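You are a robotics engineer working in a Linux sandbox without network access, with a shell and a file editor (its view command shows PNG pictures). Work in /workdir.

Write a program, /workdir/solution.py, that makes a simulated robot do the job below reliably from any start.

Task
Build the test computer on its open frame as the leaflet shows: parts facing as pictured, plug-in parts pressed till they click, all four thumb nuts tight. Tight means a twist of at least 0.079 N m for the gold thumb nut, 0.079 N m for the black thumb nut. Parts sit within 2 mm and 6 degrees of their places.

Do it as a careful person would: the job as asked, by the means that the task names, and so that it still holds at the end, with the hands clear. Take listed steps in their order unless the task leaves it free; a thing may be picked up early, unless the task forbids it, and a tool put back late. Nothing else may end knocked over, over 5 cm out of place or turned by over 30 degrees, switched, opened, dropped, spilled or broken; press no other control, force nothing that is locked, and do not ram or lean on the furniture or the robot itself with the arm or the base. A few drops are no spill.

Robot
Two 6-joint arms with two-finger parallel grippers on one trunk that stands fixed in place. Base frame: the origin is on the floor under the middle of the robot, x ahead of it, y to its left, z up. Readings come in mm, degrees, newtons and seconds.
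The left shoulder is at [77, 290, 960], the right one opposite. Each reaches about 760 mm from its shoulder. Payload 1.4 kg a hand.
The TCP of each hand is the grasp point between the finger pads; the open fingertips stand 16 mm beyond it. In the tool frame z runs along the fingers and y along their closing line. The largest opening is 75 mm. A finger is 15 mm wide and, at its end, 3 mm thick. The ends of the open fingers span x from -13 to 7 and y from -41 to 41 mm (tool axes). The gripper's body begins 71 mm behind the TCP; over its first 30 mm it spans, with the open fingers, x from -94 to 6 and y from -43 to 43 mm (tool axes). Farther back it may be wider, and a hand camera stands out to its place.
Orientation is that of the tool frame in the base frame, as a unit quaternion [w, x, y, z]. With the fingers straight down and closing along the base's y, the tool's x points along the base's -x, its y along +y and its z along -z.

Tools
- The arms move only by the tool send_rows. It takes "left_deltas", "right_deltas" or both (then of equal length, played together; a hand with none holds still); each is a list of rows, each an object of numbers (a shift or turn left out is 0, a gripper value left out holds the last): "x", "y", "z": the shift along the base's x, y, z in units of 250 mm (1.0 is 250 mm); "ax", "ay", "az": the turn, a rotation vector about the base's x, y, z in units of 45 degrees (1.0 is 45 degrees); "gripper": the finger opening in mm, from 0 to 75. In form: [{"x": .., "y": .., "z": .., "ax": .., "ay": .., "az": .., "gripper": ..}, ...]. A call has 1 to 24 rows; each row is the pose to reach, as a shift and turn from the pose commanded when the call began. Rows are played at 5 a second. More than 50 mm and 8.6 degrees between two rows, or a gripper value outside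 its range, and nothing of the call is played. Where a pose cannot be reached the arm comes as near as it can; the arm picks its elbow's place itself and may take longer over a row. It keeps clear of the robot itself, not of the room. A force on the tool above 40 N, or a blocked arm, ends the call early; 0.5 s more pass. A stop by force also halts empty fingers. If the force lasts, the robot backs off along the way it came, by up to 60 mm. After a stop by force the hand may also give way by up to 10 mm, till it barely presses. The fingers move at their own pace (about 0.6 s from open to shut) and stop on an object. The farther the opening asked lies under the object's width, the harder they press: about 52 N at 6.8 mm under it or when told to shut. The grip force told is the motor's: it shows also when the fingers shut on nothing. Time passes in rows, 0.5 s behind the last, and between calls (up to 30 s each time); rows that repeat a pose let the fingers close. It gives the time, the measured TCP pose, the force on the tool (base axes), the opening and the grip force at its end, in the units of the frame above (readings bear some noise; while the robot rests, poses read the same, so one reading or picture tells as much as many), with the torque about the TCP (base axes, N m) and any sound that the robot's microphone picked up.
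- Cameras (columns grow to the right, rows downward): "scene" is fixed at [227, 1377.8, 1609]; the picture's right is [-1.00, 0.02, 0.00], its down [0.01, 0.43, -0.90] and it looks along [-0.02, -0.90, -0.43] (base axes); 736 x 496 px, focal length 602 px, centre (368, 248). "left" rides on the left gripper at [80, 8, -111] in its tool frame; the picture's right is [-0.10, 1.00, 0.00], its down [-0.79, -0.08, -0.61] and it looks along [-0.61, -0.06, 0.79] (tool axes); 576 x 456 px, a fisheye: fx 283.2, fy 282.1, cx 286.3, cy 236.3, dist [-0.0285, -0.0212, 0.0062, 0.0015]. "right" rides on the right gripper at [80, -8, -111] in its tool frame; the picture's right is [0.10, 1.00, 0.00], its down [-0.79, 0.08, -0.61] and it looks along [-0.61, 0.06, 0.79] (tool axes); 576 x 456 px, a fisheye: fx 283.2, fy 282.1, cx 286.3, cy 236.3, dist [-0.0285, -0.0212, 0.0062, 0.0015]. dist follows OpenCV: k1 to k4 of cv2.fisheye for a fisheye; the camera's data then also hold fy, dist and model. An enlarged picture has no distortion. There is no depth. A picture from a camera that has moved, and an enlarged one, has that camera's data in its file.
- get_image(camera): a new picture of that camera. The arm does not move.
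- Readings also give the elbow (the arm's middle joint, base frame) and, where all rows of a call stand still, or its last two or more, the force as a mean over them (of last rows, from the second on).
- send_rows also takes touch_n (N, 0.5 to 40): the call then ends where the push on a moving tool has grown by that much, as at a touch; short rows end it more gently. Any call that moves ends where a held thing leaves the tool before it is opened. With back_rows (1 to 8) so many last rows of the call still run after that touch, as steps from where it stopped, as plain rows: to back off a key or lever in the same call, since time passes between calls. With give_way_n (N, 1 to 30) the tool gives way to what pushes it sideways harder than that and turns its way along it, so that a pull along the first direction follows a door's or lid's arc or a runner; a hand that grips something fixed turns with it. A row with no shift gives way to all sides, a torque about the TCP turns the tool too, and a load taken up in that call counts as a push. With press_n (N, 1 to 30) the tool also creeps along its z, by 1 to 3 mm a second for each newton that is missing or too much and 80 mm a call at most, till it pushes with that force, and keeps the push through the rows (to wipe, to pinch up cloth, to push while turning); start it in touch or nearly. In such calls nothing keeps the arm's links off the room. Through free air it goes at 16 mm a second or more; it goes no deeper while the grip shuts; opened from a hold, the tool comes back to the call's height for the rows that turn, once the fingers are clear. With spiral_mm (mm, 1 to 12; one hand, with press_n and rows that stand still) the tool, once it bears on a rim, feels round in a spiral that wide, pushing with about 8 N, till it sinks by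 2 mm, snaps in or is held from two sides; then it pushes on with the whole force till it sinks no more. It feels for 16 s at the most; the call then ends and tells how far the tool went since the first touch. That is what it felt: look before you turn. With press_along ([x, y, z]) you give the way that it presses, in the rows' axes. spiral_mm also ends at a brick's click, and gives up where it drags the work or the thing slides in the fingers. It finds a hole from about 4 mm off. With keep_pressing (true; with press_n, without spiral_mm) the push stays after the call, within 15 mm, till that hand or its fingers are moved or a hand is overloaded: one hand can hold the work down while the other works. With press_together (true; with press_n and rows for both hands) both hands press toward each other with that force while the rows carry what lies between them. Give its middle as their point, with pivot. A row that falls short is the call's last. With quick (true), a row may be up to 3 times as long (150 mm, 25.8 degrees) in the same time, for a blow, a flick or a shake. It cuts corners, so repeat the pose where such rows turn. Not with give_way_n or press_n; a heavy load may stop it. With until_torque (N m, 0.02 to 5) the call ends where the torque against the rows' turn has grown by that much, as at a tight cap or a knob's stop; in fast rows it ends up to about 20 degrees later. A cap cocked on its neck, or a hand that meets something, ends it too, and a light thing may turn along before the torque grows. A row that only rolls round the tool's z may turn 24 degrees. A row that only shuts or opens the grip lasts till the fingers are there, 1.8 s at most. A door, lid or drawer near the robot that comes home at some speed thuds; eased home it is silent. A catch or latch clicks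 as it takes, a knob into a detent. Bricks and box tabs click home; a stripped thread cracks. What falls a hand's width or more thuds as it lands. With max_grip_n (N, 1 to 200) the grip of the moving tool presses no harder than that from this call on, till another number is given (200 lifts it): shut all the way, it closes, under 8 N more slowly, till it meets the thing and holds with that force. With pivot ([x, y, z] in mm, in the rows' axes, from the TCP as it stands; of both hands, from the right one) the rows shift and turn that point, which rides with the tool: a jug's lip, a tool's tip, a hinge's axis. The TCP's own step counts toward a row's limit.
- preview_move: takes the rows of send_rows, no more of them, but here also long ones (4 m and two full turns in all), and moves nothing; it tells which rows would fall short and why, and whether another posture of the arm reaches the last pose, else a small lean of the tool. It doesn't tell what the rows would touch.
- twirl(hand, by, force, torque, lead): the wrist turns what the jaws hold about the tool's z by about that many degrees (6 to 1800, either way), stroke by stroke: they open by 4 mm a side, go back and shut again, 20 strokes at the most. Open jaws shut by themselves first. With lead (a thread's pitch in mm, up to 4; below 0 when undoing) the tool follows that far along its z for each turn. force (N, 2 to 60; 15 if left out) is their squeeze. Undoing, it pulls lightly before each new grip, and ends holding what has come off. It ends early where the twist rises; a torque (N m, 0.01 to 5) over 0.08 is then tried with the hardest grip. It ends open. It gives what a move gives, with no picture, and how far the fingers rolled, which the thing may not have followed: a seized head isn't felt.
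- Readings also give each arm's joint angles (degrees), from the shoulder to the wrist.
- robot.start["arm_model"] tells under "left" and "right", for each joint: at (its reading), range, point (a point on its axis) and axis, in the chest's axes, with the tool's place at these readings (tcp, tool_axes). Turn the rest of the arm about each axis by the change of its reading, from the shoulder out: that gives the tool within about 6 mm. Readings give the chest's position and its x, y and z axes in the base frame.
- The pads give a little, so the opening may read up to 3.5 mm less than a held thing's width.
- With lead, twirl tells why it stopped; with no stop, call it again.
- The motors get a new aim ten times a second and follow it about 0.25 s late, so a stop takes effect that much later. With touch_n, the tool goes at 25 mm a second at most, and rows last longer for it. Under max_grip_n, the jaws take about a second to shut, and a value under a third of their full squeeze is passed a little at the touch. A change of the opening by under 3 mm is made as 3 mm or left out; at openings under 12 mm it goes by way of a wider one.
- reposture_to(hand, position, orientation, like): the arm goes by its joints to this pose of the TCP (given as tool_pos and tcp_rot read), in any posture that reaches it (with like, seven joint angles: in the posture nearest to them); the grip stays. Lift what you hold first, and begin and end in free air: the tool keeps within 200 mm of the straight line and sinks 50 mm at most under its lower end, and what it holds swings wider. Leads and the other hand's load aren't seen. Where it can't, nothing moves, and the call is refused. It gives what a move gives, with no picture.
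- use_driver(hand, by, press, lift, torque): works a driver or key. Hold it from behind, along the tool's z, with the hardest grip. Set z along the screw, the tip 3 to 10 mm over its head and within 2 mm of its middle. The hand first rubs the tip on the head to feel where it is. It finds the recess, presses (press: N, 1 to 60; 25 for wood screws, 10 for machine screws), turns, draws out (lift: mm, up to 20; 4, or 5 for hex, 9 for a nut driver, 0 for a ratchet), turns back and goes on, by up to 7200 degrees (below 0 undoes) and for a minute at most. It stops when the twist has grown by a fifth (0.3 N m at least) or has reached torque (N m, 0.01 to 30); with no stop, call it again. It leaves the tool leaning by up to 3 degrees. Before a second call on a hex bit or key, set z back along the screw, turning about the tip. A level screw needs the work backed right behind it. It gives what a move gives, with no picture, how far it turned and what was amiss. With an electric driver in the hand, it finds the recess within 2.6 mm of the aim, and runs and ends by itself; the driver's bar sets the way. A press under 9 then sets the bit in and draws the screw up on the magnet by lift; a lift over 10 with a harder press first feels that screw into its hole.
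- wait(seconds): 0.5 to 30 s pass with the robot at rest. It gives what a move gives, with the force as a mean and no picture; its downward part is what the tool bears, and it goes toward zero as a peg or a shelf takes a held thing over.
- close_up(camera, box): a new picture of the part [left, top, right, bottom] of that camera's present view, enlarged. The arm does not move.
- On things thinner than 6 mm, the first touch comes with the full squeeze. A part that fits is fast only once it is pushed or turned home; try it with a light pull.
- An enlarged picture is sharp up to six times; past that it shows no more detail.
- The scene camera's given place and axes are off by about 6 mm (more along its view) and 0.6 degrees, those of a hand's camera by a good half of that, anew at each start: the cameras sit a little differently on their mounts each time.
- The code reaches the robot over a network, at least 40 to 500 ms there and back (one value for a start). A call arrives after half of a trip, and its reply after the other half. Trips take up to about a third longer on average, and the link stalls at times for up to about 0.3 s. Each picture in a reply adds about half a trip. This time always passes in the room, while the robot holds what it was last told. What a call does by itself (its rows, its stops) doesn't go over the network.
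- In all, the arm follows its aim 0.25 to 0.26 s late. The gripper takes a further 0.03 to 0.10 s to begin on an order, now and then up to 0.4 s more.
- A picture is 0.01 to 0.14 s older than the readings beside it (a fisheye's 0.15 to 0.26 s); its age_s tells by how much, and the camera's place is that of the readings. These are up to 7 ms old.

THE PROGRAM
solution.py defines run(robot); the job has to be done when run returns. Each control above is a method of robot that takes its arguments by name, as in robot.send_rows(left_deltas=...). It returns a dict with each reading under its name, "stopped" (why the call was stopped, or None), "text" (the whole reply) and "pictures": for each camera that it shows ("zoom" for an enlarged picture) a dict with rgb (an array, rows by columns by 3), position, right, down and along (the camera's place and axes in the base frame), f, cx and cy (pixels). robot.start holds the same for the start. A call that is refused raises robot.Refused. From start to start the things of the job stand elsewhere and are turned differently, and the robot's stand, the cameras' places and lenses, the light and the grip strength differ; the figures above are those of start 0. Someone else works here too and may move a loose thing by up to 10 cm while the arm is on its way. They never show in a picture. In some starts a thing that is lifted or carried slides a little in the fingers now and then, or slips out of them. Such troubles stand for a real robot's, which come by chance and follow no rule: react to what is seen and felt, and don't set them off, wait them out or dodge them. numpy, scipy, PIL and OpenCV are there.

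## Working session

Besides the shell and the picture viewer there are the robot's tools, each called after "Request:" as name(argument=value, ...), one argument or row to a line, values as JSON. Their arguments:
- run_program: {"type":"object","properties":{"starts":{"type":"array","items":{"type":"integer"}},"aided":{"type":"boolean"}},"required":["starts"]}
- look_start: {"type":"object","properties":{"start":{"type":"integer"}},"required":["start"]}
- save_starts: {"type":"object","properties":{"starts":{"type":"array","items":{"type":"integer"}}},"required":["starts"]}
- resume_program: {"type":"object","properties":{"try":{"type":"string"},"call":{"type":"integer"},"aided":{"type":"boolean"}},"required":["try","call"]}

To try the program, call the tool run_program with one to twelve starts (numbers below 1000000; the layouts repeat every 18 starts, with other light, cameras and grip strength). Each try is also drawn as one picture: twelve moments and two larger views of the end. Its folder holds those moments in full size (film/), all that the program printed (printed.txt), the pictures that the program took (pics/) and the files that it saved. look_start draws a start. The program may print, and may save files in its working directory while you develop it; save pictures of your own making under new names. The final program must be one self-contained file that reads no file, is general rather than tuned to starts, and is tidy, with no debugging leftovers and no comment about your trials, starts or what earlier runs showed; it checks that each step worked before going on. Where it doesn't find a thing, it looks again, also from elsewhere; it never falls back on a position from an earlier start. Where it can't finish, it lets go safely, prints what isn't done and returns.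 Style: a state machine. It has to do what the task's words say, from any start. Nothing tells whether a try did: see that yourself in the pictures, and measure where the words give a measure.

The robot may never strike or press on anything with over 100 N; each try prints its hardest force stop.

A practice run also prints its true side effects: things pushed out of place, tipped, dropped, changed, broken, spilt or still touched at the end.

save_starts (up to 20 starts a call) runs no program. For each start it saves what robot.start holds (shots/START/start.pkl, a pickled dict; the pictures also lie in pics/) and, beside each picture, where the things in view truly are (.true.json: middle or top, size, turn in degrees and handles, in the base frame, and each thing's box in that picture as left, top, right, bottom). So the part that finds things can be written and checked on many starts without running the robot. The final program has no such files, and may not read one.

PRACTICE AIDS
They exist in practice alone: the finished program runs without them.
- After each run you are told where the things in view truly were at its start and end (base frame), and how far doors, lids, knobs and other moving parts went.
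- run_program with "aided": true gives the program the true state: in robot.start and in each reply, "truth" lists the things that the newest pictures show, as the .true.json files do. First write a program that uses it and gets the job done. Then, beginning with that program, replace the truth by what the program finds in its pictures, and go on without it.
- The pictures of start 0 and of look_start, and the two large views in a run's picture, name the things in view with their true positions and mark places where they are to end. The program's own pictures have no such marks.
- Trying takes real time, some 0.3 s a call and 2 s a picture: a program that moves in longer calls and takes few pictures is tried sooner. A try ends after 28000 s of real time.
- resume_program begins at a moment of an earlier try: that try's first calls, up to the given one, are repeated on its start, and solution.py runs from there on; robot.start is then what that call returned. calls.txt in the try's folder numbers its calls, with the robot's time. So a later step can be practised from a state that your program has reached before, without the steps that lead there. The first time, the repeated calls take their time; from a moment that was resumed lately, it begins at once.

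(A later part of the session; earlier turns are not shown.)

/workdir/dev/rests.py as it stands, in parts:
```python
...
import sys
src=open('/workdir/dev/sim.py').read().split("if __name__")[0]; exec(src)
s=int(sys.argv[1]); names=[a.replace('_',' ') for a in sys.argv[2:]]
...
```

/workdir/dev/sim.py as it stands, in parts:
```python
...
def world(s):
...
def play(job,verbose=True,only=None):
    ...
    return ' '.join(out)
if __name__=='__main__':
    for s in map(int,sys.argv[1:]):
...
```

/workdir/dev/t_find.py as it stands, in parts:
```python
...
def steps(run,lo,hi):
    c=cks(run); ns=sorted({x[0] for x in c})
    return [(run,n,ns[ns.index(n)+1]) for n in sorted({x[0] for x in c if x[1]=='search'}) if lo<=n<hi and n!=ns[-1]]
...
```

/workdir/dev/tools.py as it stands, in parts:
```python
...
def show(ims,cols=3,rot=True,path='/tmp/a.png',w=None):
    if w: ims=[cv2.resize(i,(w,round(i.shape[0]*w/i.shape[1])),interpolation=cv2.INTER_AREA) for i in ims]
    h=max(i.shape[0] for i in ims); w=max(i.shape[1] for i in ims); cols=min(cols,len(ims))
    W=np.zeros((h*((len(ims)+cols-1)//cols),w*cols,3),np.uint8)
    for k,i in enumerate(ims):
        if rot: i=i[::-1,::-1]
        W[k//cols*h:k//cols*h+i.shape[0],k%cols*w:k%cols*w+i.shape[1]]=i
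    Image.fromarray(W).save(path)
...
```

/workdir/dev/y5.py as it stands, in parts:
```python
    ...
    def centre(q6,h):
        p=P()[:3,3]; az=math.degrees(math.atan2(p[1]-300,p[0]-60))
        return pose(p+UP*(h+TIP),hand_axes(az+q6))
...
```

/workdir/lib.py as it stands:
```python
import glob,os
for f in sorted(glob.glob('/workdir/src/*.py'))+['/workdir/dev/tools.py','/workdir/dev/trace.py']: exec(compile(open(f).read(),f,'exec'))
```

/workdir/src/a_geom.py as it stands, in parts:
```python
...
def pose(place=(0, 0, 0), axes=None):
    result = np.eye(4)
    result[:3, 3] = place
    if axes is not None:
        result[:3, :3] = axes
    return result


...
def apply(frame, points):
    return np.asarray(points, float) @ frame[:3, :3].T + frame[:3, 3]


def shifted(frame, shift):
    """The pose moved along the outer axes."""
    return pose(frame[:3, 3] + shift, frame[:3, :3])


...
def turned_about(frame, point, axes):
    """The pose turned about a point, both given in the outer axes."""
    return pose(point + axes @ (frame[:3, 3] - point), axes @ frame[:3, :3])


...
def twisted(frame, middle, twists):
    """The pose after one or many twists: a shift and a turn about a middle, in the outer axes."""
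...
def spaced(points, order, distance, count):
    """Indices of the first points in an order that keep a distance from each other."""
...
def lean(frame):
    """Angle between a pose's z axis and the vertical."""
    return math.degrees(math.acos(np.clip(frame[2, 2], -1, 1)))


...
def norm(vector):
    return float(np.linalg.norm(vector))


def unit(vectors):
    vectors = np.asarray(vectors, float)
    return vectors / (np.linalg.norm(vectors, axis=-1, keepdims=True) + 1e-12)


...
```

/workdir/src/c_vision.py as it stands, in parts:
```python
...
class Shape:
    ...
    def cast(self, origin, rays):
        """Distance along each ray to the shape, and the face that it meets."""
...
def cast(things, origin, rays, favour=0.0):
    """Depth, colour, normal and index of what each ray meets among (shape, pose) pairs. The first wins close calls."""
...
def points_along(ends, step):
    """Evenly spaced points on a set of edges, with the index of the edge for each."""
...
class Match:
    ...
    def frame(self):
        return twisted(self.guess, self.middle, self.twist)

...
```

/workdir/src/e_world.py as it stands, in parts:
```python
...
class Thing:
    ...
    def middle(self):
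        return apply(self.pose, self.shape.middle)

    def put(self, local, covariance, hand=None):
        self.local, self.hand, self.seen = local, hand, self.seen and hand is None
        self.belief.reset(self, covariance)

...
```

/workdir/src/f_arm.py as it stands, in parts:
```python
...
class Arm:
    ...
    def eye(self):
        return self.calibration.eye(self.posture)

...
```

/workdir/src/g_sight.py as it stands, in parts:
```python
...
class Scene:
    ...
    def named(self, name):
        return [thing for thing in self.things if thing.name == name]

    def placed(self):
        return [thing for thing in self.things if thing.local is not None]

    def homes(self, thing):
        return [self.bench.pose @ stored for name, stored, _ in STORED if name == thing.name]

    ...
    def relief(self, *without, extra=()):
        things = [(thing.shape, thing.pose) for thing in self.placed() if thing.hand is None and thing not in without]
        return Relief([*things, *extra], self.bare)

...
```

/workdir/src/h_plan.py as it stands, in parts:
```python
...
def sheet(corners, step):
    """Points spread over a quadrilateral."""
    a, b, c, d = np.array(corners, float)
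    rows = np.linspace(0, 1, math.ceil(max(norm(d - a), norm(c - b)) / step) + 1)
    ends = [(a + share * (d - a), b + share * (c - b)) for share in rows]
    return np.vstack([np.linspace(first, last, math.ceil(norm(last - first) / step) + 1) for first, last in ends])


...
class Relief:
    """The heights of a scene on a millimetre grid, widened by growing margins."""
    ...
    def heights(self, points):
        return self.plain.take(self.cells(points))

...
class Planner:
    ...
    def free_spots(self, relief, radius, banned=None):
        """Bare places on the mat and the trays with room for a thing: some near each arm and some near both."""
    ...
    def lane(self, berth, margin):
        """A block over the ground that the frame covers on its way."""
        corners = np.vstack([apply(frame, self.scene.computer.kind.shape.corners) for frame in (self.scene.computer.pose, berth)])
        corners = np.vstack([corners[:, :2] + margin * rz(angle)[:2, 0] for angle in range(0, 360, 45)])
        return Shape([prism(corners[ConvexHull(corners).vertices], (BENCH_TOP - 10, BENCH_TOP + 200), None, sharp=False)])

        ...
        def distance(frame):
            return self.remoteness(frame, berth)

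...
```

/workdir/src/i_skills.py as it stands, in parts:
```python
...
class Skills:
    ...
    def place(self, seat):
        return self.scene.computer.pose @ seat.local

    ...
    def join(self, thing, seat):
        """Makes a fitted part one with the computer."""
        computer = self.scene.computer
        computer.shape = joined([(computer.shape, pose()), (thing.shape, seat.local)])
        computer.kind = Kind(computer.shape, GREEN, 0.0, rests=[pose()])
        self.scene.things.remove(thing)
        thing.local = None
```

```bash
cd /workdir; cat > dev/falls.py <<'EOF'
"""falls.py seed0 seed1 : random landed poses, is there a plan?"""
exec(open('/workdir/dev/sim.py').read().split("if __name__")[0])
def dense(kind):
    ends=np.concatenate([s.edges for s in kind.shape.solids]); L=np.linalg.norm(ends[:,1]-ends[:,0],axis=1).sum()
    p=np.vstack([kind.shape.corners,points_along(ends,max(2.,L/1500))[0]])
    ex=[sheet(s.corners[:4],4.) for s in kind.shape.solids if len(s.corners)==8]+[sheet(s.corners[4:],4.) for s in kind.shape.solids if len(s.corners)==8]
    p=np.vstack([p,*ex]); return p[spaced(p,range(len(p)),2.5+kind.shape.radius/40,900)]
def fall(kind,relief,frame,rng):
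    P=dense(kind); r=kind.shape.radius
    def low(F):
        p=placed(F,P); F=F.copy(); F[:,2,3]+=(relief.heights(p)-p[...,2]).max(1); return F
    F=low(frame[None])[0]; mu=rng.uniform(.15,.5)
    for it in range(140):
        j=rng.normal(size=(40,6))*(1.2,1.2,0,3,3,2)*rng.choice([1,.5,.2]); j[:,:2]+=np.radians(np.c_[j[:,4],-j[:,3]])*rng.uniform(0,1,(40,1))*min(r,30); j[0]=0
        G=low(twisted(F,apply(F,kind.centre),j)); c=placed(G,kind.centre[None])[:,0]
        F=G[(c[:,2]+mu*.3*np.linalg.norm(c[:,:2]-c[0,:2],axis=1)).argmin()]
    return F
def trial(seed,show=False):
    rng=np.random.default_rng(seed); L=int(rng.integers(18)); job=world(L); S=job.scene; K=job.skills; Z=np.zeros((6,6))
    berth=K.planner.berth(); lane=K.planner.lane(berth,22.); S.computer.put(berth,Z); job.pulls=0
    for t in S.things:
        if t is not S.computer and t.shape.radius<20 and (lane.distance(apply(t.pose,t.shape.corners)).min()<=0 or t.middle[0]>640):
            sp=K.planner.free_spots(S.relief(t),15,Relief([(lane,pose())])); t.put(pose(sp[rng.integers(len(sp))])@t.kind.rests[0],Z)
    k=seed%16
    for seat in job.steps[:k]: K.join(S.named(seat.name)[0],seat)
    job.steps=job.steps[k:k+1]; seat=job.steps[0]; th=S.named(seat.name)[0]
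    for t in S.named(seat.name)[1:]:
        if 'nut' in t.name: S.things.remove(t)
    if seat.name=='fan' and lean(th.pose)>60: th.put(S.homes(th)[0],Z)
    way=(K.place(seat)[:3,3]-th.middle)*(1,1,0); shift=unit(way)*min(rng.uniform(0,110),norm(way))+np.r_[rng.normal(size=2)*18,0]
    A=Rotation.from_rotvec(rng.normal(size=3)*rng.choice([15,35,70])/(1+th.shape.radius/100),degrees=True).as_matrix()
    F=fall(th.kind,S.relief(th),shifted(turned_about(th.pose,th.middle,A),shift),rng); th.last=th.pose; th.put(F,Z)
    if apply(F,th.shape.corners)[:,2].min()<730: return print(seed,'off bench')
    head='%d L%d %s @%s z%.0f-%.0f lean%.0f'%(seed,L,th.name,(th.middle-S.bench.pose[:3,3])[:2].round(),*(f(apply(F,th.shape.corners)[:,2])-740 for f in(min,max)),lean(F))
    if show: return job,th
    if seat.name=='memory': job.scene.named=lambda name: [t for t in S.things if t.name==name and (name!='memory' or t is th)]
    t=time.time(); txt=play(job); print(head,'|',' '.join(txt.split()),'%.0fs'%(time.time()-t),flush=True)
if __name__=='__main__':
    for s in (range(int(sys.argv[2]),int(sys.argv[3])) if sys.argv[1]=='r' else map(int,sys.argv[1:])):
        try: trial(s)
        except Exception as e:
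            import traceback; print(s,'ERR',traceback.format_exc(limit=-2))
EOF
export OMP_NUM_THREADS=1; (timeout 500 python3 dev/falls.py r 0 48 > /tmp/f0.txt 2>&1 &  timeout 500 python3 dev/falls.py r 48 96 > /tmp/f1.txt 2>&1; wait); cat /tmp/f0.txt /tmp/f1.txt | wc -l;  cat /tmp/f0.txt /tmp/f1.txt | grep -E '!!!|ERR|Error|off bench|drag|shove' | cut -c1-260
```

```text
105
1 L8 gold nut @[ -46. -423.] z4-19 lean0 | drag gold nut [-44. 13.] o0 r15/57 gold nut(9): pick w14 r30/93 SEAT r30/75 gap7 stroke240 tilt0 2s
3 L14 processor @[-164.   24.] z4-9 lean0 | drag processor [-41. -19.] o0 l0/102 processor(6): pick w40 l0/106 SEAT l0/94 gap5 1s
6 L8 black nut @[ 83. -15.] z0-13 lean90 | drag black nut [ 7. 40.] o0 l45/58 black nut(56): pick w14 l39/45 down@428,372 l90 l35/136 black nut(21): pick w14 l-30/76 down@430,380 l21 l40/124 black nut(4): pick w14 l15/112 SEAT l15/62 gap7 stroke230 tilt10 10s
9 L7 memory @[-146. -433.] z4-16 lean80 | drag memory [-19. 18.] o0 l-15/76 memory(38): pick w33 l18/91 over l79/135 -> w7 r40/83 over r46/103 -> w7 l-29/78 SEAT l-30/99 gap7 20N prod l0/85o46=48N 9s
10 L13 memory @[-127. -480.] z4-17 lean76 | drag memory [-3. 15.] o0 r15/96 drag memory [15. 0.] o0 r15/98 drag memory [-15. 0.] o0 r15/94 drag memory [15. 0.] o0 r15/98 drag memory [-15. 0.] o0 r15/94 drag memory [15. 0.] o0 r15/98 drag memory [-15. 0.] o0 r1
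15 L16 card @[   4. -605.] z4-23 lean90 | drag card [51. 15.] o0 r30/87 card(27): pick w68 r45/76 over r65/118 -> w17 l-64/137 SEAT l15/69 gap7 24N prod r10/47o0=26N 8s
19 L10 processor @[-172.   35.] z4-20 lean17 | drag processor [-18. 0.] o0 l-15/114 processor(6): pick w40 l17/149 SEAT l0/88 gap5 1s
25 L9 memory @[-190. -476.] z0-14 lean76 | drag memory [-33. 3.] o0 r15/111 drag memory [ 0. -45.] o0 r-15/115 drag memory [ 0. -45.] o0 r-15/116 drag memory [ 0. 45.] o0 r-15/114 drag memory [ 0. -45.] o0 r-15/116 drag memory [ 0. 45.] o0 r-15/114 drag memory
31 L9 card @[ -22. -517.] z4-27 lean86 | drag card [9. 9.] o0 r-15/67 card(72): pick w68 r31/79 over r-45/116 -> w17 l36/63 SEAT l60/27 gap7 16N prod l20/48o0=15N 11s
32 L15 mainboard @[-14. -41.] z19-49 lean0 | !!! coax mainboard: the mainboard cannot be got hold of 1s
33 L15 gold nut @[-139. -543.] z4-19 lean0 | drag gold nut [ -1. -27.] o0 r15/122 !!! coax gold nut: the gold nut cannot be got hold of 2s
40 L10 power module @[-158. -590.] z4-20 lean102 | drag power module [-57. -15.] o0 r15/124 power module(19): pick w50 r12/138 over r-63/69 -> w8 l-46/109 SEAT l0/78 gap7 41N prod l0/80o17=38N 4s
41 L11 memory @[-147. -514.] z4-17 lean76 | drag memory [ -3. -76.] o0 r15/138 drag memory [-65. 0.] o0 r-15/121 memory(18): pick w33 r-21/144 over r-57/82 -> w7 l38/82 SEAT l15/101 gap7 25N prod l0/72o46=38N 10s
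42 L1 memory @[-194. -450.] z-1-13 lean102 | drag memory [-26. -20.] o0 r0/97 memory(23): pick w33 r-31/74 over r36/101 -> w7 l-64/98 SEAT l0/103 gap5 44N prod l0/103o46=61N 7s
44 L12 fan @[-108. -387.] z4-58 lean90 | shove fan at [-10. 6. -58.] by [-37. 0.] turn 3 r15/58 c20 shove fan at [ 5. -30. -56.] by [-35. 0.] turn -14 r15/78 c19 shove fan at [ 3. -27. -56.] by [-36. 0.] turn -17 r15/87 c20 shove fan at [ 4. -21. 56.] by [ 28.
49 L0 gold nut @[ -10. -645.] z4-17 lean90 | !!! coax gold nut: the gold nut cannot be got hold of 1s
56 L6 power module @[-100. -502.] z4-13 lean90 | drag power module [ 5. 87.] o0 r0/104 power module(36): pick w50 r0/88 over r48/69 -> w8 l47/112 down@500,300 l0 l15/83 power module(3): pick w8 l15/83 SEAT l15/77 gap7 27N prod r0/50o17=32N 3s
57 L1 memory @[-146. -472.] z4-16 lean79 | drag memory [ 1. 47.] o0 l15/73 drag memory [15. 30.] o0 r15/99 memory(21): pick w33 r19/89 over r81/140 -> w7 l32/90 SEAT l30/119 gap7 26N prod l0/98o46=56N 7s
58 L9 memory @[-138. -494.] z4-19 lean71 | drag memory [5. 6.] o0 r15/105 drag memory [ 0. 30.] o0 r-15/70 drag memory [ 0. 30.] o0 r-15/86 drag memory [ 0. 30.] o0 r-15/84 memory(29): pick w33 r19/108 over r44/94 -> w7 l-53/142 SEAT l15/47 gap3 29N prod l0/48
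60 L3 fan @[-119. -369.] z0-58 lean90 | shove fan at [-4. 31. 56.] by [-76. 0.] turn 9 r30/54 c21 shove fan at [ -2. -28. -54.] by [ 37. -31.] turn 30 r15/105 c13 fan(25): pick w25 r72/80 over r72/143 -> w25 l53/107 SEAT l-15/88 gap7 24N prod l10/73o28=36N 15s
62 L8 drive @[ -69. -555.] z4-38 lean99 | drag drive [ -6. -20.] o0 r15/84 drive(61): pick w70 r55/124 [choose 9s] over r-61/102 -> w7 l-16/74 SEAT l60/84 gap7 11N prod r10/54o0=26N 26s
65 L3 gold nut @[  -2. -537.] z4-19 lean0 | drag gold nut [-28. 7.] o0 r30/69 gold nut(19): pick w14 r-15/50 down@410,0 l21 r15/98 gold nut(3): pick w14 l0/76 SEAT l0/105 gap7 stroke240 tilt0 8s
71 L17 black nut @[  65. -372.] z0-15 lean0 | drag black nut [-60. 32.] o0 r30/42 black nut(8): pick w14 r30/64 SEAT r30/80 gap7 stroke230 tilt10 2s
74 L3 memory @[-146. -434.] z4-19 lean71 | drag memory [-9. 19.] o0 r15/83 drag memory [-25. 5.] o0 r15/81 memory(24): pick w33 r-24/113 over r-57/82 -> w7 l38/82 SEAT l15/108 gap3 33N prod l0/88o46=49N 8s
76 L10 fan @[ -33. -412.] z0-40 lean79 | shove fan at [ -5. -54. -19.] by [22. 0.] turn -3 l15/91 c27 shove fan at [ -4. -54. -6.] by [24. 0.] turn -1 l15/84 c25 shove fan at [-11. -32. -57.] by [ 4. -25.] turn 6 r30/71 c26 shove fan at [ 13. -23. 55.] by [-18
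88 L9 power module @[-148. -557.] z4-48 lean92 | shove power module at [ 4. 7. -8.] by [ -8. -48.] turn 25 r15/100 c6 power module(22): pick w8 r47/148 over r70/139 -> w8 l-60/115 SEAT l0/71 gap7 35N prod l0/61o17=37N 3s
92 L8 fan @[-118. -412.] z0-37 lean88 | shove fan at [ 6. 32. -56.] by [-22. 8.] turn 8 r15/56 c26 shove fan at [ 6. 34. -56.] by [-22. 8.] turn 9 r15/61 c26 shove fan at [ 5. 34. 49.] by [28. 24.] turn -20 r15/115 c25 shove fan at [ 6. 34. -57.] by [-23. 8.] 
```

```bash
cd /workdir; cat /tmp/f0.txt /tmp/f1.txt | grep '!!!' | cut -d'|' -f1;  cat /tmp/f0.txt /tmp/f1.txt | grep -vE '!!!|ERR|Error|off bench|drag|shove|missing' | sed 's/prod.*//' | cut -c1-200; python3 - <<'EOF'
import os
os.environ['OMP_NUM_THREADS']='1'
exec(open('/workdir/dev/falls.py').read().split("if __name__")[0])
def render(job,th,size=380,half=110):
    S=job.scene; c=th.middle; eye=pose(c+(-170,-40,330)); z=unit(c-eye[:3,3]); x=unit(np.cross(z,(1,0,0))); y=np.cross(z,x)
    g=(np.indices((size,size)).transpose(2,1,0)-size/2)/size*2*half/370
    rays=unit(z+g[...,:1]*-x+g[...,1:]*-y).reshape(-1,3)
    sc=[(t.shape,t.pose) for t in [S.bench,*S.placed()]]
    d,col,n,w=cast(sc,eye[:3,3],rays); im=np.nan_to_num(col*(0.55+.3*n[:,2:]+.15*n[:,:1]-.12*n[:,1:2])*1.5,nan=30).reshape(size,size,3).transpose(1,0,2)
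    return np.ascontiguousarray(np.clip(im,0,255).astype(np.uint8).transpose(1,0,2))
ims=[]
for s in (10,25,32,33,49,44,76,92):
    job,th=trial(s,True); im=render(job,th,half=170 if s==32 else 110); cv2.putText(im,str(s),(5,20),0,.7,(255,255,0),2); ims.append(im)
show(ims,4,False)
EOF
```

```text
10 L13 memory @[-127. -480.] z4-17 lean76 
25 L9 memory @[-190. -476.] z0-14 lean76 
32 L15 mainboard @[-14. -41.] z19-49 lean0 
33 L15 gold nut @[-139. -543.] z4-19 lean0 
44 L12 fan @[-108. -387.] z4-58 lean90 
49 L0 gold nut @[ -10. -645.] z4-17 lean90 
76 L10 fan @[ -33. -412.] z0-40 lean79 
92 L8 fan @[-118. -412.] z0-37 lean88 
0 L15 mainboard @[-15.  12.] z20-50 lean0 | mainboard(4): pick w27 l0/86 SEAT l0/92 gap5 0s
2 L15 gold nut @[ -67. -566.] z4-19 lean0 | gold nut(9): pick w14 r30/114 SEAT r30/112 gap7 stroke240 tilt0 1s
4 L13 contact frame @[-187.  -48.] z0-25 lean14 | contact frame(3): pick w54 l14/124 SEAT l0/78 gap7 1s
5 L12 heat sink @[  -2. -422.] z4-30 lean37 | heat sink(28): pick w20 r40/52 down@580,0 l21 r26/56 heat sink(10): pick w20 l30/49 SEAT l30/110 gap7 31N 
7 L17 black nut @[  95. -129.] z-0-15 lean0 | black nut(11): pick w14 l30/37 SEAT l30/88 gap7 stroke230 tilt10 1s
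8 L12 power module @[-207. -528.] z0-14 lean90 | power module(26): pick w50 r31/127 over r-38/81 -> w8 l33/97 SEAT l0/67 gap7 36N 
11 L2 cooler @[-143. -713.] z-3-79 lean116 | cooler(25): pick w37 r26/88 over r-56/112 -> w36 l64/132 SEAT l-30/80 gap7 15N 
12 L11 fan @[ -70. -416.] z2-81 lean49 | fan(8): pick w25 r48/131 SEAT r15/65 gap7 30N 
13 L16 button @[119. -73.] z0-21 lean0 | button(27): pick w16 l45/37 down@450,370 l21 l24/117 button(5): pick w16 l15/107 SEAT l15/71 gap7 25N 
14 L2 drive @[ -26. -475.] z4-22 lean96 | [choose 8s] drive(37): pick w70 r24/75 [choose 9s] over r64/97 -> w7 l-54/131 [choose 8s] over l-47/71 -> w7 r50/119 SEAT r15/68 gap7 24N 
16 L9 mainboard @[15. 22.] z20-50 lean0 | mainboard(9): pick w27 l15/45 SEAT l15/71 gap7 1s
17 L13 gold nut @[-198.  113.] z-0-15 lean0 | gold nut(3): pick w14 l0/112 SEAT l0/113 gap7 stroke240 tilt0 1s
18 L16 gold nut @[-107. -681.] z0-15 lean0 | gold nut(20): pick w14 r0/78 down@410,-50 l0 r0/84 gold nut(6): pick w14 l15/71 SEAT l15/53 gap7 stroke230 tilt10 6s
20 L16 contact frame @[-132.  -99.] z4-19 lean7 | contact frame(7): pick w18 l14/83 SEAT l15/73 gap7 1s
21 L5 heat sink @[ -40. -734.] z-0-20 lean90 | heat sink(42): pick w20 r30/82 down@420,-410 l21 r-39/120 heat sink(23): pick w20 r45/142 SEAT r45/46 gap3 13N 
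22 L13 black nut @[-129. -641.] z4-19 lean0 | black nut(18): pick w14 r0/104 down@360,-50 l0 r0/96 black nut(3): pick w14 l0/76 SEAT l0/76 gap7 stroke240 tilt0 6s
23 L0 black nut @[ -88. -621.] z4-19 lean0 | black nut(12): pick w14 r30/118 SEAT r30/51 gap7 stroke240 tilt0 1s
24 L6 power module @[-131. -573.] z4-43 lean11 | power module(27): pick w8 r46/129 down@359,-430 l0 r45/128 power module(2): pick w8 r15/123 SEAT r15/79 gap7 27N 
26 L15 memory @[-123. -436.] z1-41 lean11 | memory(5): pick w7 r-11/107 SEAT r0/64 gap3 31N 
27 L0 cooler @[ 146. -493.] z-3-79 lean116 | cooler(34): pick w37 r64/69 over r76/142 -> w36 l74/92 SEAT l-30/60 gap7 29N 
28 L11 fan @[ -86. -392.] z0-109 lean29 | fan(8): pick w25 r44/114 SEAT r15/67 gap7 29N 
29 L16 button @[ -88. -525.] z4-25 lean0 | button(22): pick w16 r45/119 down@470,-40 l21 r24/89 button(6): pick w16 l15/50 SEAT l15/71 gap7 25N 
30 L1 drive @[ -55. -446.] z2-19 lean96 | [choose 9s] drive(20): pick w70 r9/47 over r75/137 -> w7 l47/100 SEAT l15/73 gap7 27N 
34 L1 gold nut @[ -26. -645.] z4-19 lean0 | gold nut(17): pick w14 r45/58 SEAT r45/82 gap5 stroke240 tilt0 6s
35 L1 processor @[-92. -55.] z4-9 lean0 | processor(7): pick w40 l0/80 SEAT l0/88 gap5 0s
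36 L6 contact frame @[-117.  -96.] z4-39 lean16 | contact frame(4): pick w54 l16/115 SEAT l0/66 gap7 1s
37 L2 heat sink @[ -28. -373.] z-0-20 lean90 | heat sink(26): pick w20 r-15/49 down@450,270 l21 r54/49 heat sink(3): pick w20 l0/89 SEAT l0/61 gap7 32N 
38 L4 black nut @[-149. -109.] z0-18 lean20 | black nut(5): pick w14 l20/116 SEAT l0/68 gap7 stroke240 tilt0 1s
39 L17 black nut @[-160. -705.] z-0-13 lean90 | black nut(22): pick w14 r-15/72 down@420,-420 l21 r55/142 black nut(4): pick w14 r15/112 SEAT r15/61 gap7 stroke230 tilt10 7s
43 L9 cooler @[  77. -449.] z-2-88 lean117 | cooler(33): pick w37 l67/46 over l-80/134 -> w36 r-69/156 SEAT r30/58 gap7 16N 
45 L16 button @[ -93. -502.] z4-25 lean0 | button(24): pick w16 r30/87 down@470,-40 l21 r9/63 button(7): pick w16 l15/50 SEAT l15/71 gap7 25N 
46 L9 drive @[ -26. -551.] z4-36 lean84 | [choose 9s] drive(32): pick w70 r26/62 [choose 9s] over r-38/81 -> w7 l-44/114 SEAT l-15/106 gap7 18N 
47 L1 card @[ -30. -608.] z4-45 lean70 | card(21): pick w68 r37/103 over r78/116 -> w17 l33/90 SEAT l0/70 gap7 43N 
48 L2 mainboard @[-29. -76.] z11-53 lean4 | mainboard(7): pick w27 l-4/40 SEAT l0/62 gap5 1s
50 L14 gold nut @[ -40. -424.] z4-17 lean90 | gold nut(45): pick w14 l35/47 down@355,56 l90 l39/134 gold nut(21): pick w14 r-19/100 down@360,60 l21 r54/131 gold nut(3): pick w14 l0/100 SEAT l0/105 gap
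51 L6 processor @[-118.   26.] z4-9 lean0 | processor(28): pick w40 l0/105 SEAT l0/59 gap7 1s
52 L17 contact frame @[-139.  -15.] z4-25 lean15 | contact frame(6): pick w18 l21/89 SEAT l15/72 gap7 1s
53 L13 heat sink @[-200.   46.] z0-23 lean13 | heat sink(3): pick w20 l13/126 SEAT l0/98 gap7 43N 
54 L5 black nut @[-101.   95.] z4-19 lean0 | black nut(4): pick w14 l15/79 SEAT l15/80 gap7 stroke230 tilt0 1s
55 L17 black nut @[-163.  113.] z-0-13 lean90 | black nut(22): pick w14 l-15/118 down@420,-90 l21 l55/69 black nut(4): pick w14 r15/99 SEAT r15/61 gap7 stroke230 tilt10 6s
59 L14 cooler @[  79. -443.] z0-108 lean34 | cooler(8): pick w36 l44/61 SEAT l30/97 gap7 29N 
61 L7 button @[-178. -598.] z4-20 lean90 | button(27): pick w16 r0/82 down@470,60 l21 r69/103 button(5): pick w16 l15/78 SEAT l15/101 gap7 32N 
63 L8 card @[  13. -566.] z4-23 lean90 | card(24): pick w50 r30/74 over r-29/94 -> w17 l-59/93 SEAT l15/61 gap5 29N 
64 L9 mainboard @[12. 25.] z20-50 lean0 | mainboard(9): pick w27 l15/46 SEAT l15/71 gap7 1s
66 L16 gold nut @[-117. -663.] z0-13 lean90 | gold nut(30): pick w14 r39/124 down@410,-50 l21 r-43/126 gold nut(6): pick w14 l15/71 SEAT l15/53 gap7 stroke230 tilt10 6s
67 L14 processor @[-130.   16.] z4-27 lean29 | processor(8): pick w40 l14/95 SEAT l-15/86 gap5 0s
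68 L8 contact frame @[-111.  -84.] z4-18 lean4 | contact frame(10): pick w18 l19/70 SEAT l15/60 gap7 1s
69 L0 heat sink @[ -71. -407.] z0-22 lean15 | heat sink(4): pick w20 l-15/60 SEAT l0/104 gap7 44N 
70 L11 black nut @[-174.  133.] z0-15 lean0 | black nut(4): pick w14 l15/131 SEAT l15/81 gap7 stroke230 tilt0 1s
72 L17 power module @[-165. -644.] z1-21 lean108 | power module(20): pick w50 r18/113 over r-63/69 -> w8 l-46/109 SEAT l0/51 gap7 32N 
73 L14 memory @[-197. -500.] z-1-13 lean100 | memory(19): pick w33 r19/116 over r-40/91 -> w7 l-51/72 SEAT l0/119 gap7 30N 
75 L11 cooler @[  70. -482.] z1-82 lean115 | cooler(27): pick w37 r25/52 over r-56/112 -> w36 l64/132 SEAT l-30/98 gap7 15N 
77 L1 button @[ -12. -676.] z0-21 lean0 | button(6): pick w16 r0/70 SEAT r0/55 gap7 32N 
78 L13 drive @[ -50. -487.] z4-27 lean85 | [choose 10s] drive(20): pick w70 r12/52 [choose 8s] over r-51/77 -> w7 l44/106 SEAT l15/59 gap7 26N 
79 L1 card @[  25. -628.] z3-22 lean90 | card(21): pick w68 r30/81 over r78/116 -> w17 l33/90 SEAT l0/70 gap7 43N 
80 L16 mainboard @[-50. -12.] z20-50 lean1 | mainboard(7): pick w27 l-15/70 SEAT l-15/64 gap5 1s
81 L1 gold nut @[-182.   68.] z4-17 lean90 | gold nut(40): pick w14 l-30/138 down@474,433 l90 l-24/97 gold nut(21): pick w14 l45/98 down@470,440 l21 l-25/82 gold nut(3): pick w14 l0/85 SEAT l0/117 gap
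82 L12 gold nut @[-114. -397.] z0-14 lean90 | gold nut(23): pick w14 l33/92 down@470,410 l21 l-40/88 gold nut(3): pick w14 l0/89 SEAT l0/86 gap7 stroke240 tilt0 7s
83 L13 processor @[-168.   49.] z4-20 lean17 | processor(8): pick w40 l17/122 SEAT l0/93 gap5 0s
84 L11 contact frame @[-101. -107.] z4-42 lean22 | contact frame(6): pick w54 l34/113 SEAT l15/71 gap7 1s
85 L12 heat sink @[-182. -666.] z0-22 lean12 | heat sink(19): pick w20 r18/126 SEAT r30/36 gap5 17N 
86 L17 black nut @[-216.  -70.] z-0-15 lean0 | black nut(3): pick w14 l0/117 SEAT l0/68 gap7 stroke240 tilt0 1s
87 L11 black nut @[-181. -577.] z4-17 lean90 | black nut(62): pick w14 r39/129 down@418,172 l90 r35/66 black nut(22): pick w14 l-30/105 down@430,240 l21 l40/122 black nut(4): pick w14 l15/113 SEAT l15
89 L15 memory @[-150. -497.] z4-37 lean3 | memory(4): pick w7 r15/105 SEAT r15/65 gap7 26N 
90 L11 memory @[-134. -440.] z3-12 lean90 | memory(22): pick w33 r16/116 over r52/113 -> w7 l54/86 SEAT l0/66 gap3 37N 
91 L13 cooler @[ 129. -624.] z-3-82 lean116 | cooler(27): pick w37 r66/77 over r-73/100 -> w36 l77/129 SEAT l0/69 gap7 37N 
93 L17 button @[-132. -671.] z0-16 lean90 | button(34): pick w16 r-15/110 down@440,-410 l90 r-15/61 button(20): pick w16 r45/142 down@430,-410 l21 r-24/82 button(3): pick w16 r0/98 SEAT r0/85 gap7 43N
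94 L0 drive @[ -14. -571.] z4-76 lean49 | drive(14): pick w7 r50/115 SEAT r15/47 gap7 22N 
95 L8 card @[ -11. -575.] z4-23 lean90 | card(24): pick w50 r30/83 over r-29/94 -> w17 l-59/93 SEAT l15/61 gap5 29N Traceback (most recent call last):
  File "<stdin>", line 3, in <module>
  File "<string>", line 2
    exec(open('/workdir/dev/sim.py').read().split("
                                                  ^
SyntaxError: unterminated string literal (detected at line 2)
```

View /tmp/a.png

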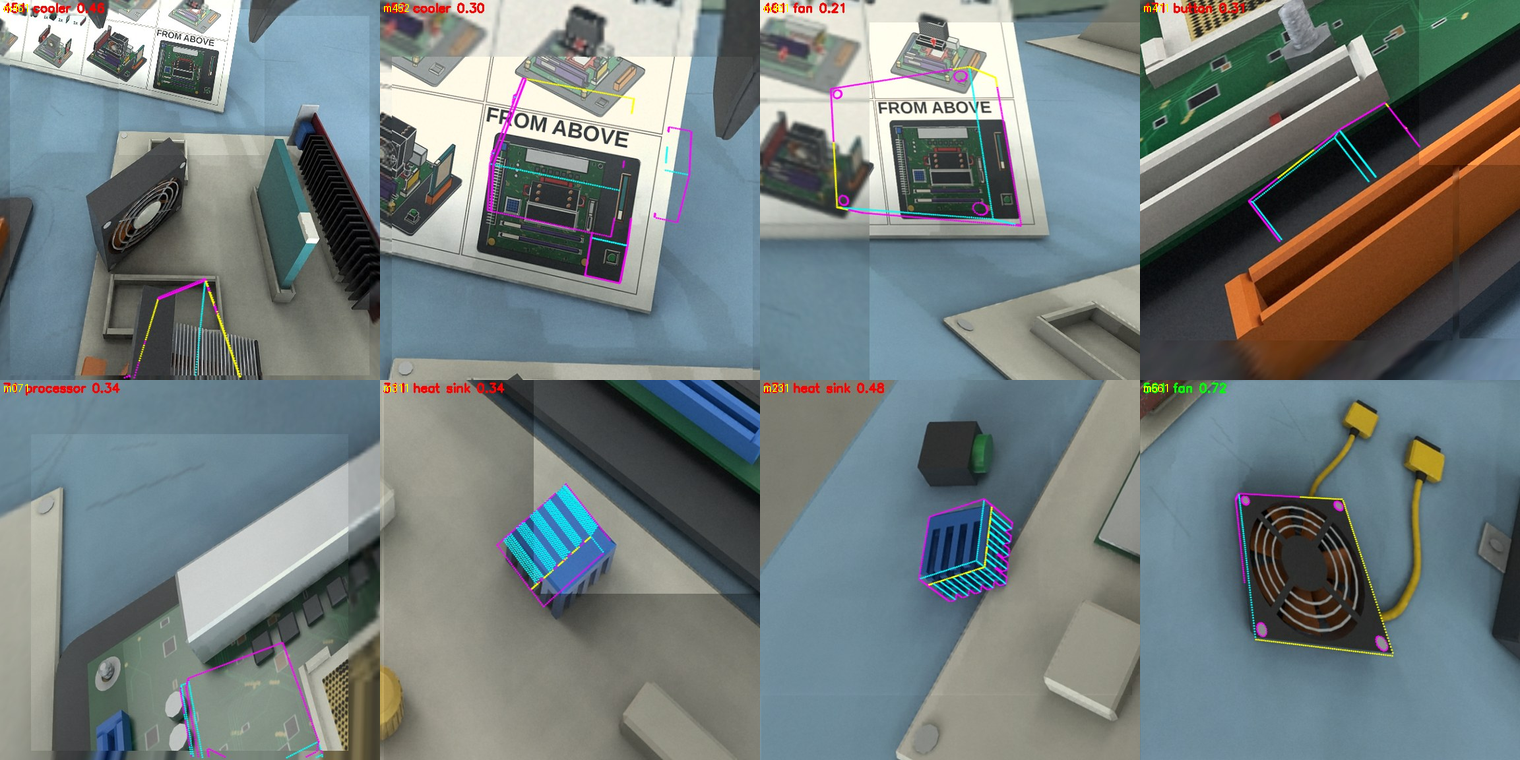

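```bash
cd /workdir; cat > dev/rend.py <<'EOF'
import os
os.environ['OMP_NUM_THREADS']='1'
exec(open('/workdir/dev/falls.py').read().split("\nif __name__")[0])
def render(job,th,size=380,half=110):
    S=job.scene; c=th.middle; eye=pose(c+(-120,-40,330)); z=unit(c-eye[:3,3]); x=unit(np.cross(z,(1,0,0))); y=np.cross(z,x)
    g=(np.indices((size,size)).transpose(1,2,0)-size/2)/size*2*half/370
    rays=unit(z+g[...,1:]*x+g[...,:1]*y).reshape(-1,3)
    sc=[(t.shape,t.pose) for t in [S.bench,*S.placed()]]
    d,col,n,w=cast(sc,eye[:3,3],rays); im=np.nan_to_num(col*(0.55+.3*n[:,2:]+.15*n[:,:1]-.12*n[:,1:2])*1.5,nan=30).reshape(size,size,3)
    return np.ascontiguousarray(np.clip(im,0,255).astype(np.uint8))
ims=[]
for s in map(int,sys.argv[1:]):
    job,th=trial(s,True); im=render(job,th,half=max(100,1.4*th.shape.radius)); cv2.putText(im,str(s),(5,20),0,.7,(255,255,0),2); ims.append(im)
show(ims,4,False)
EOF
python3 dev/rend.py 10 25 32 33 49 44 76 92
```

```text
(no output)
```

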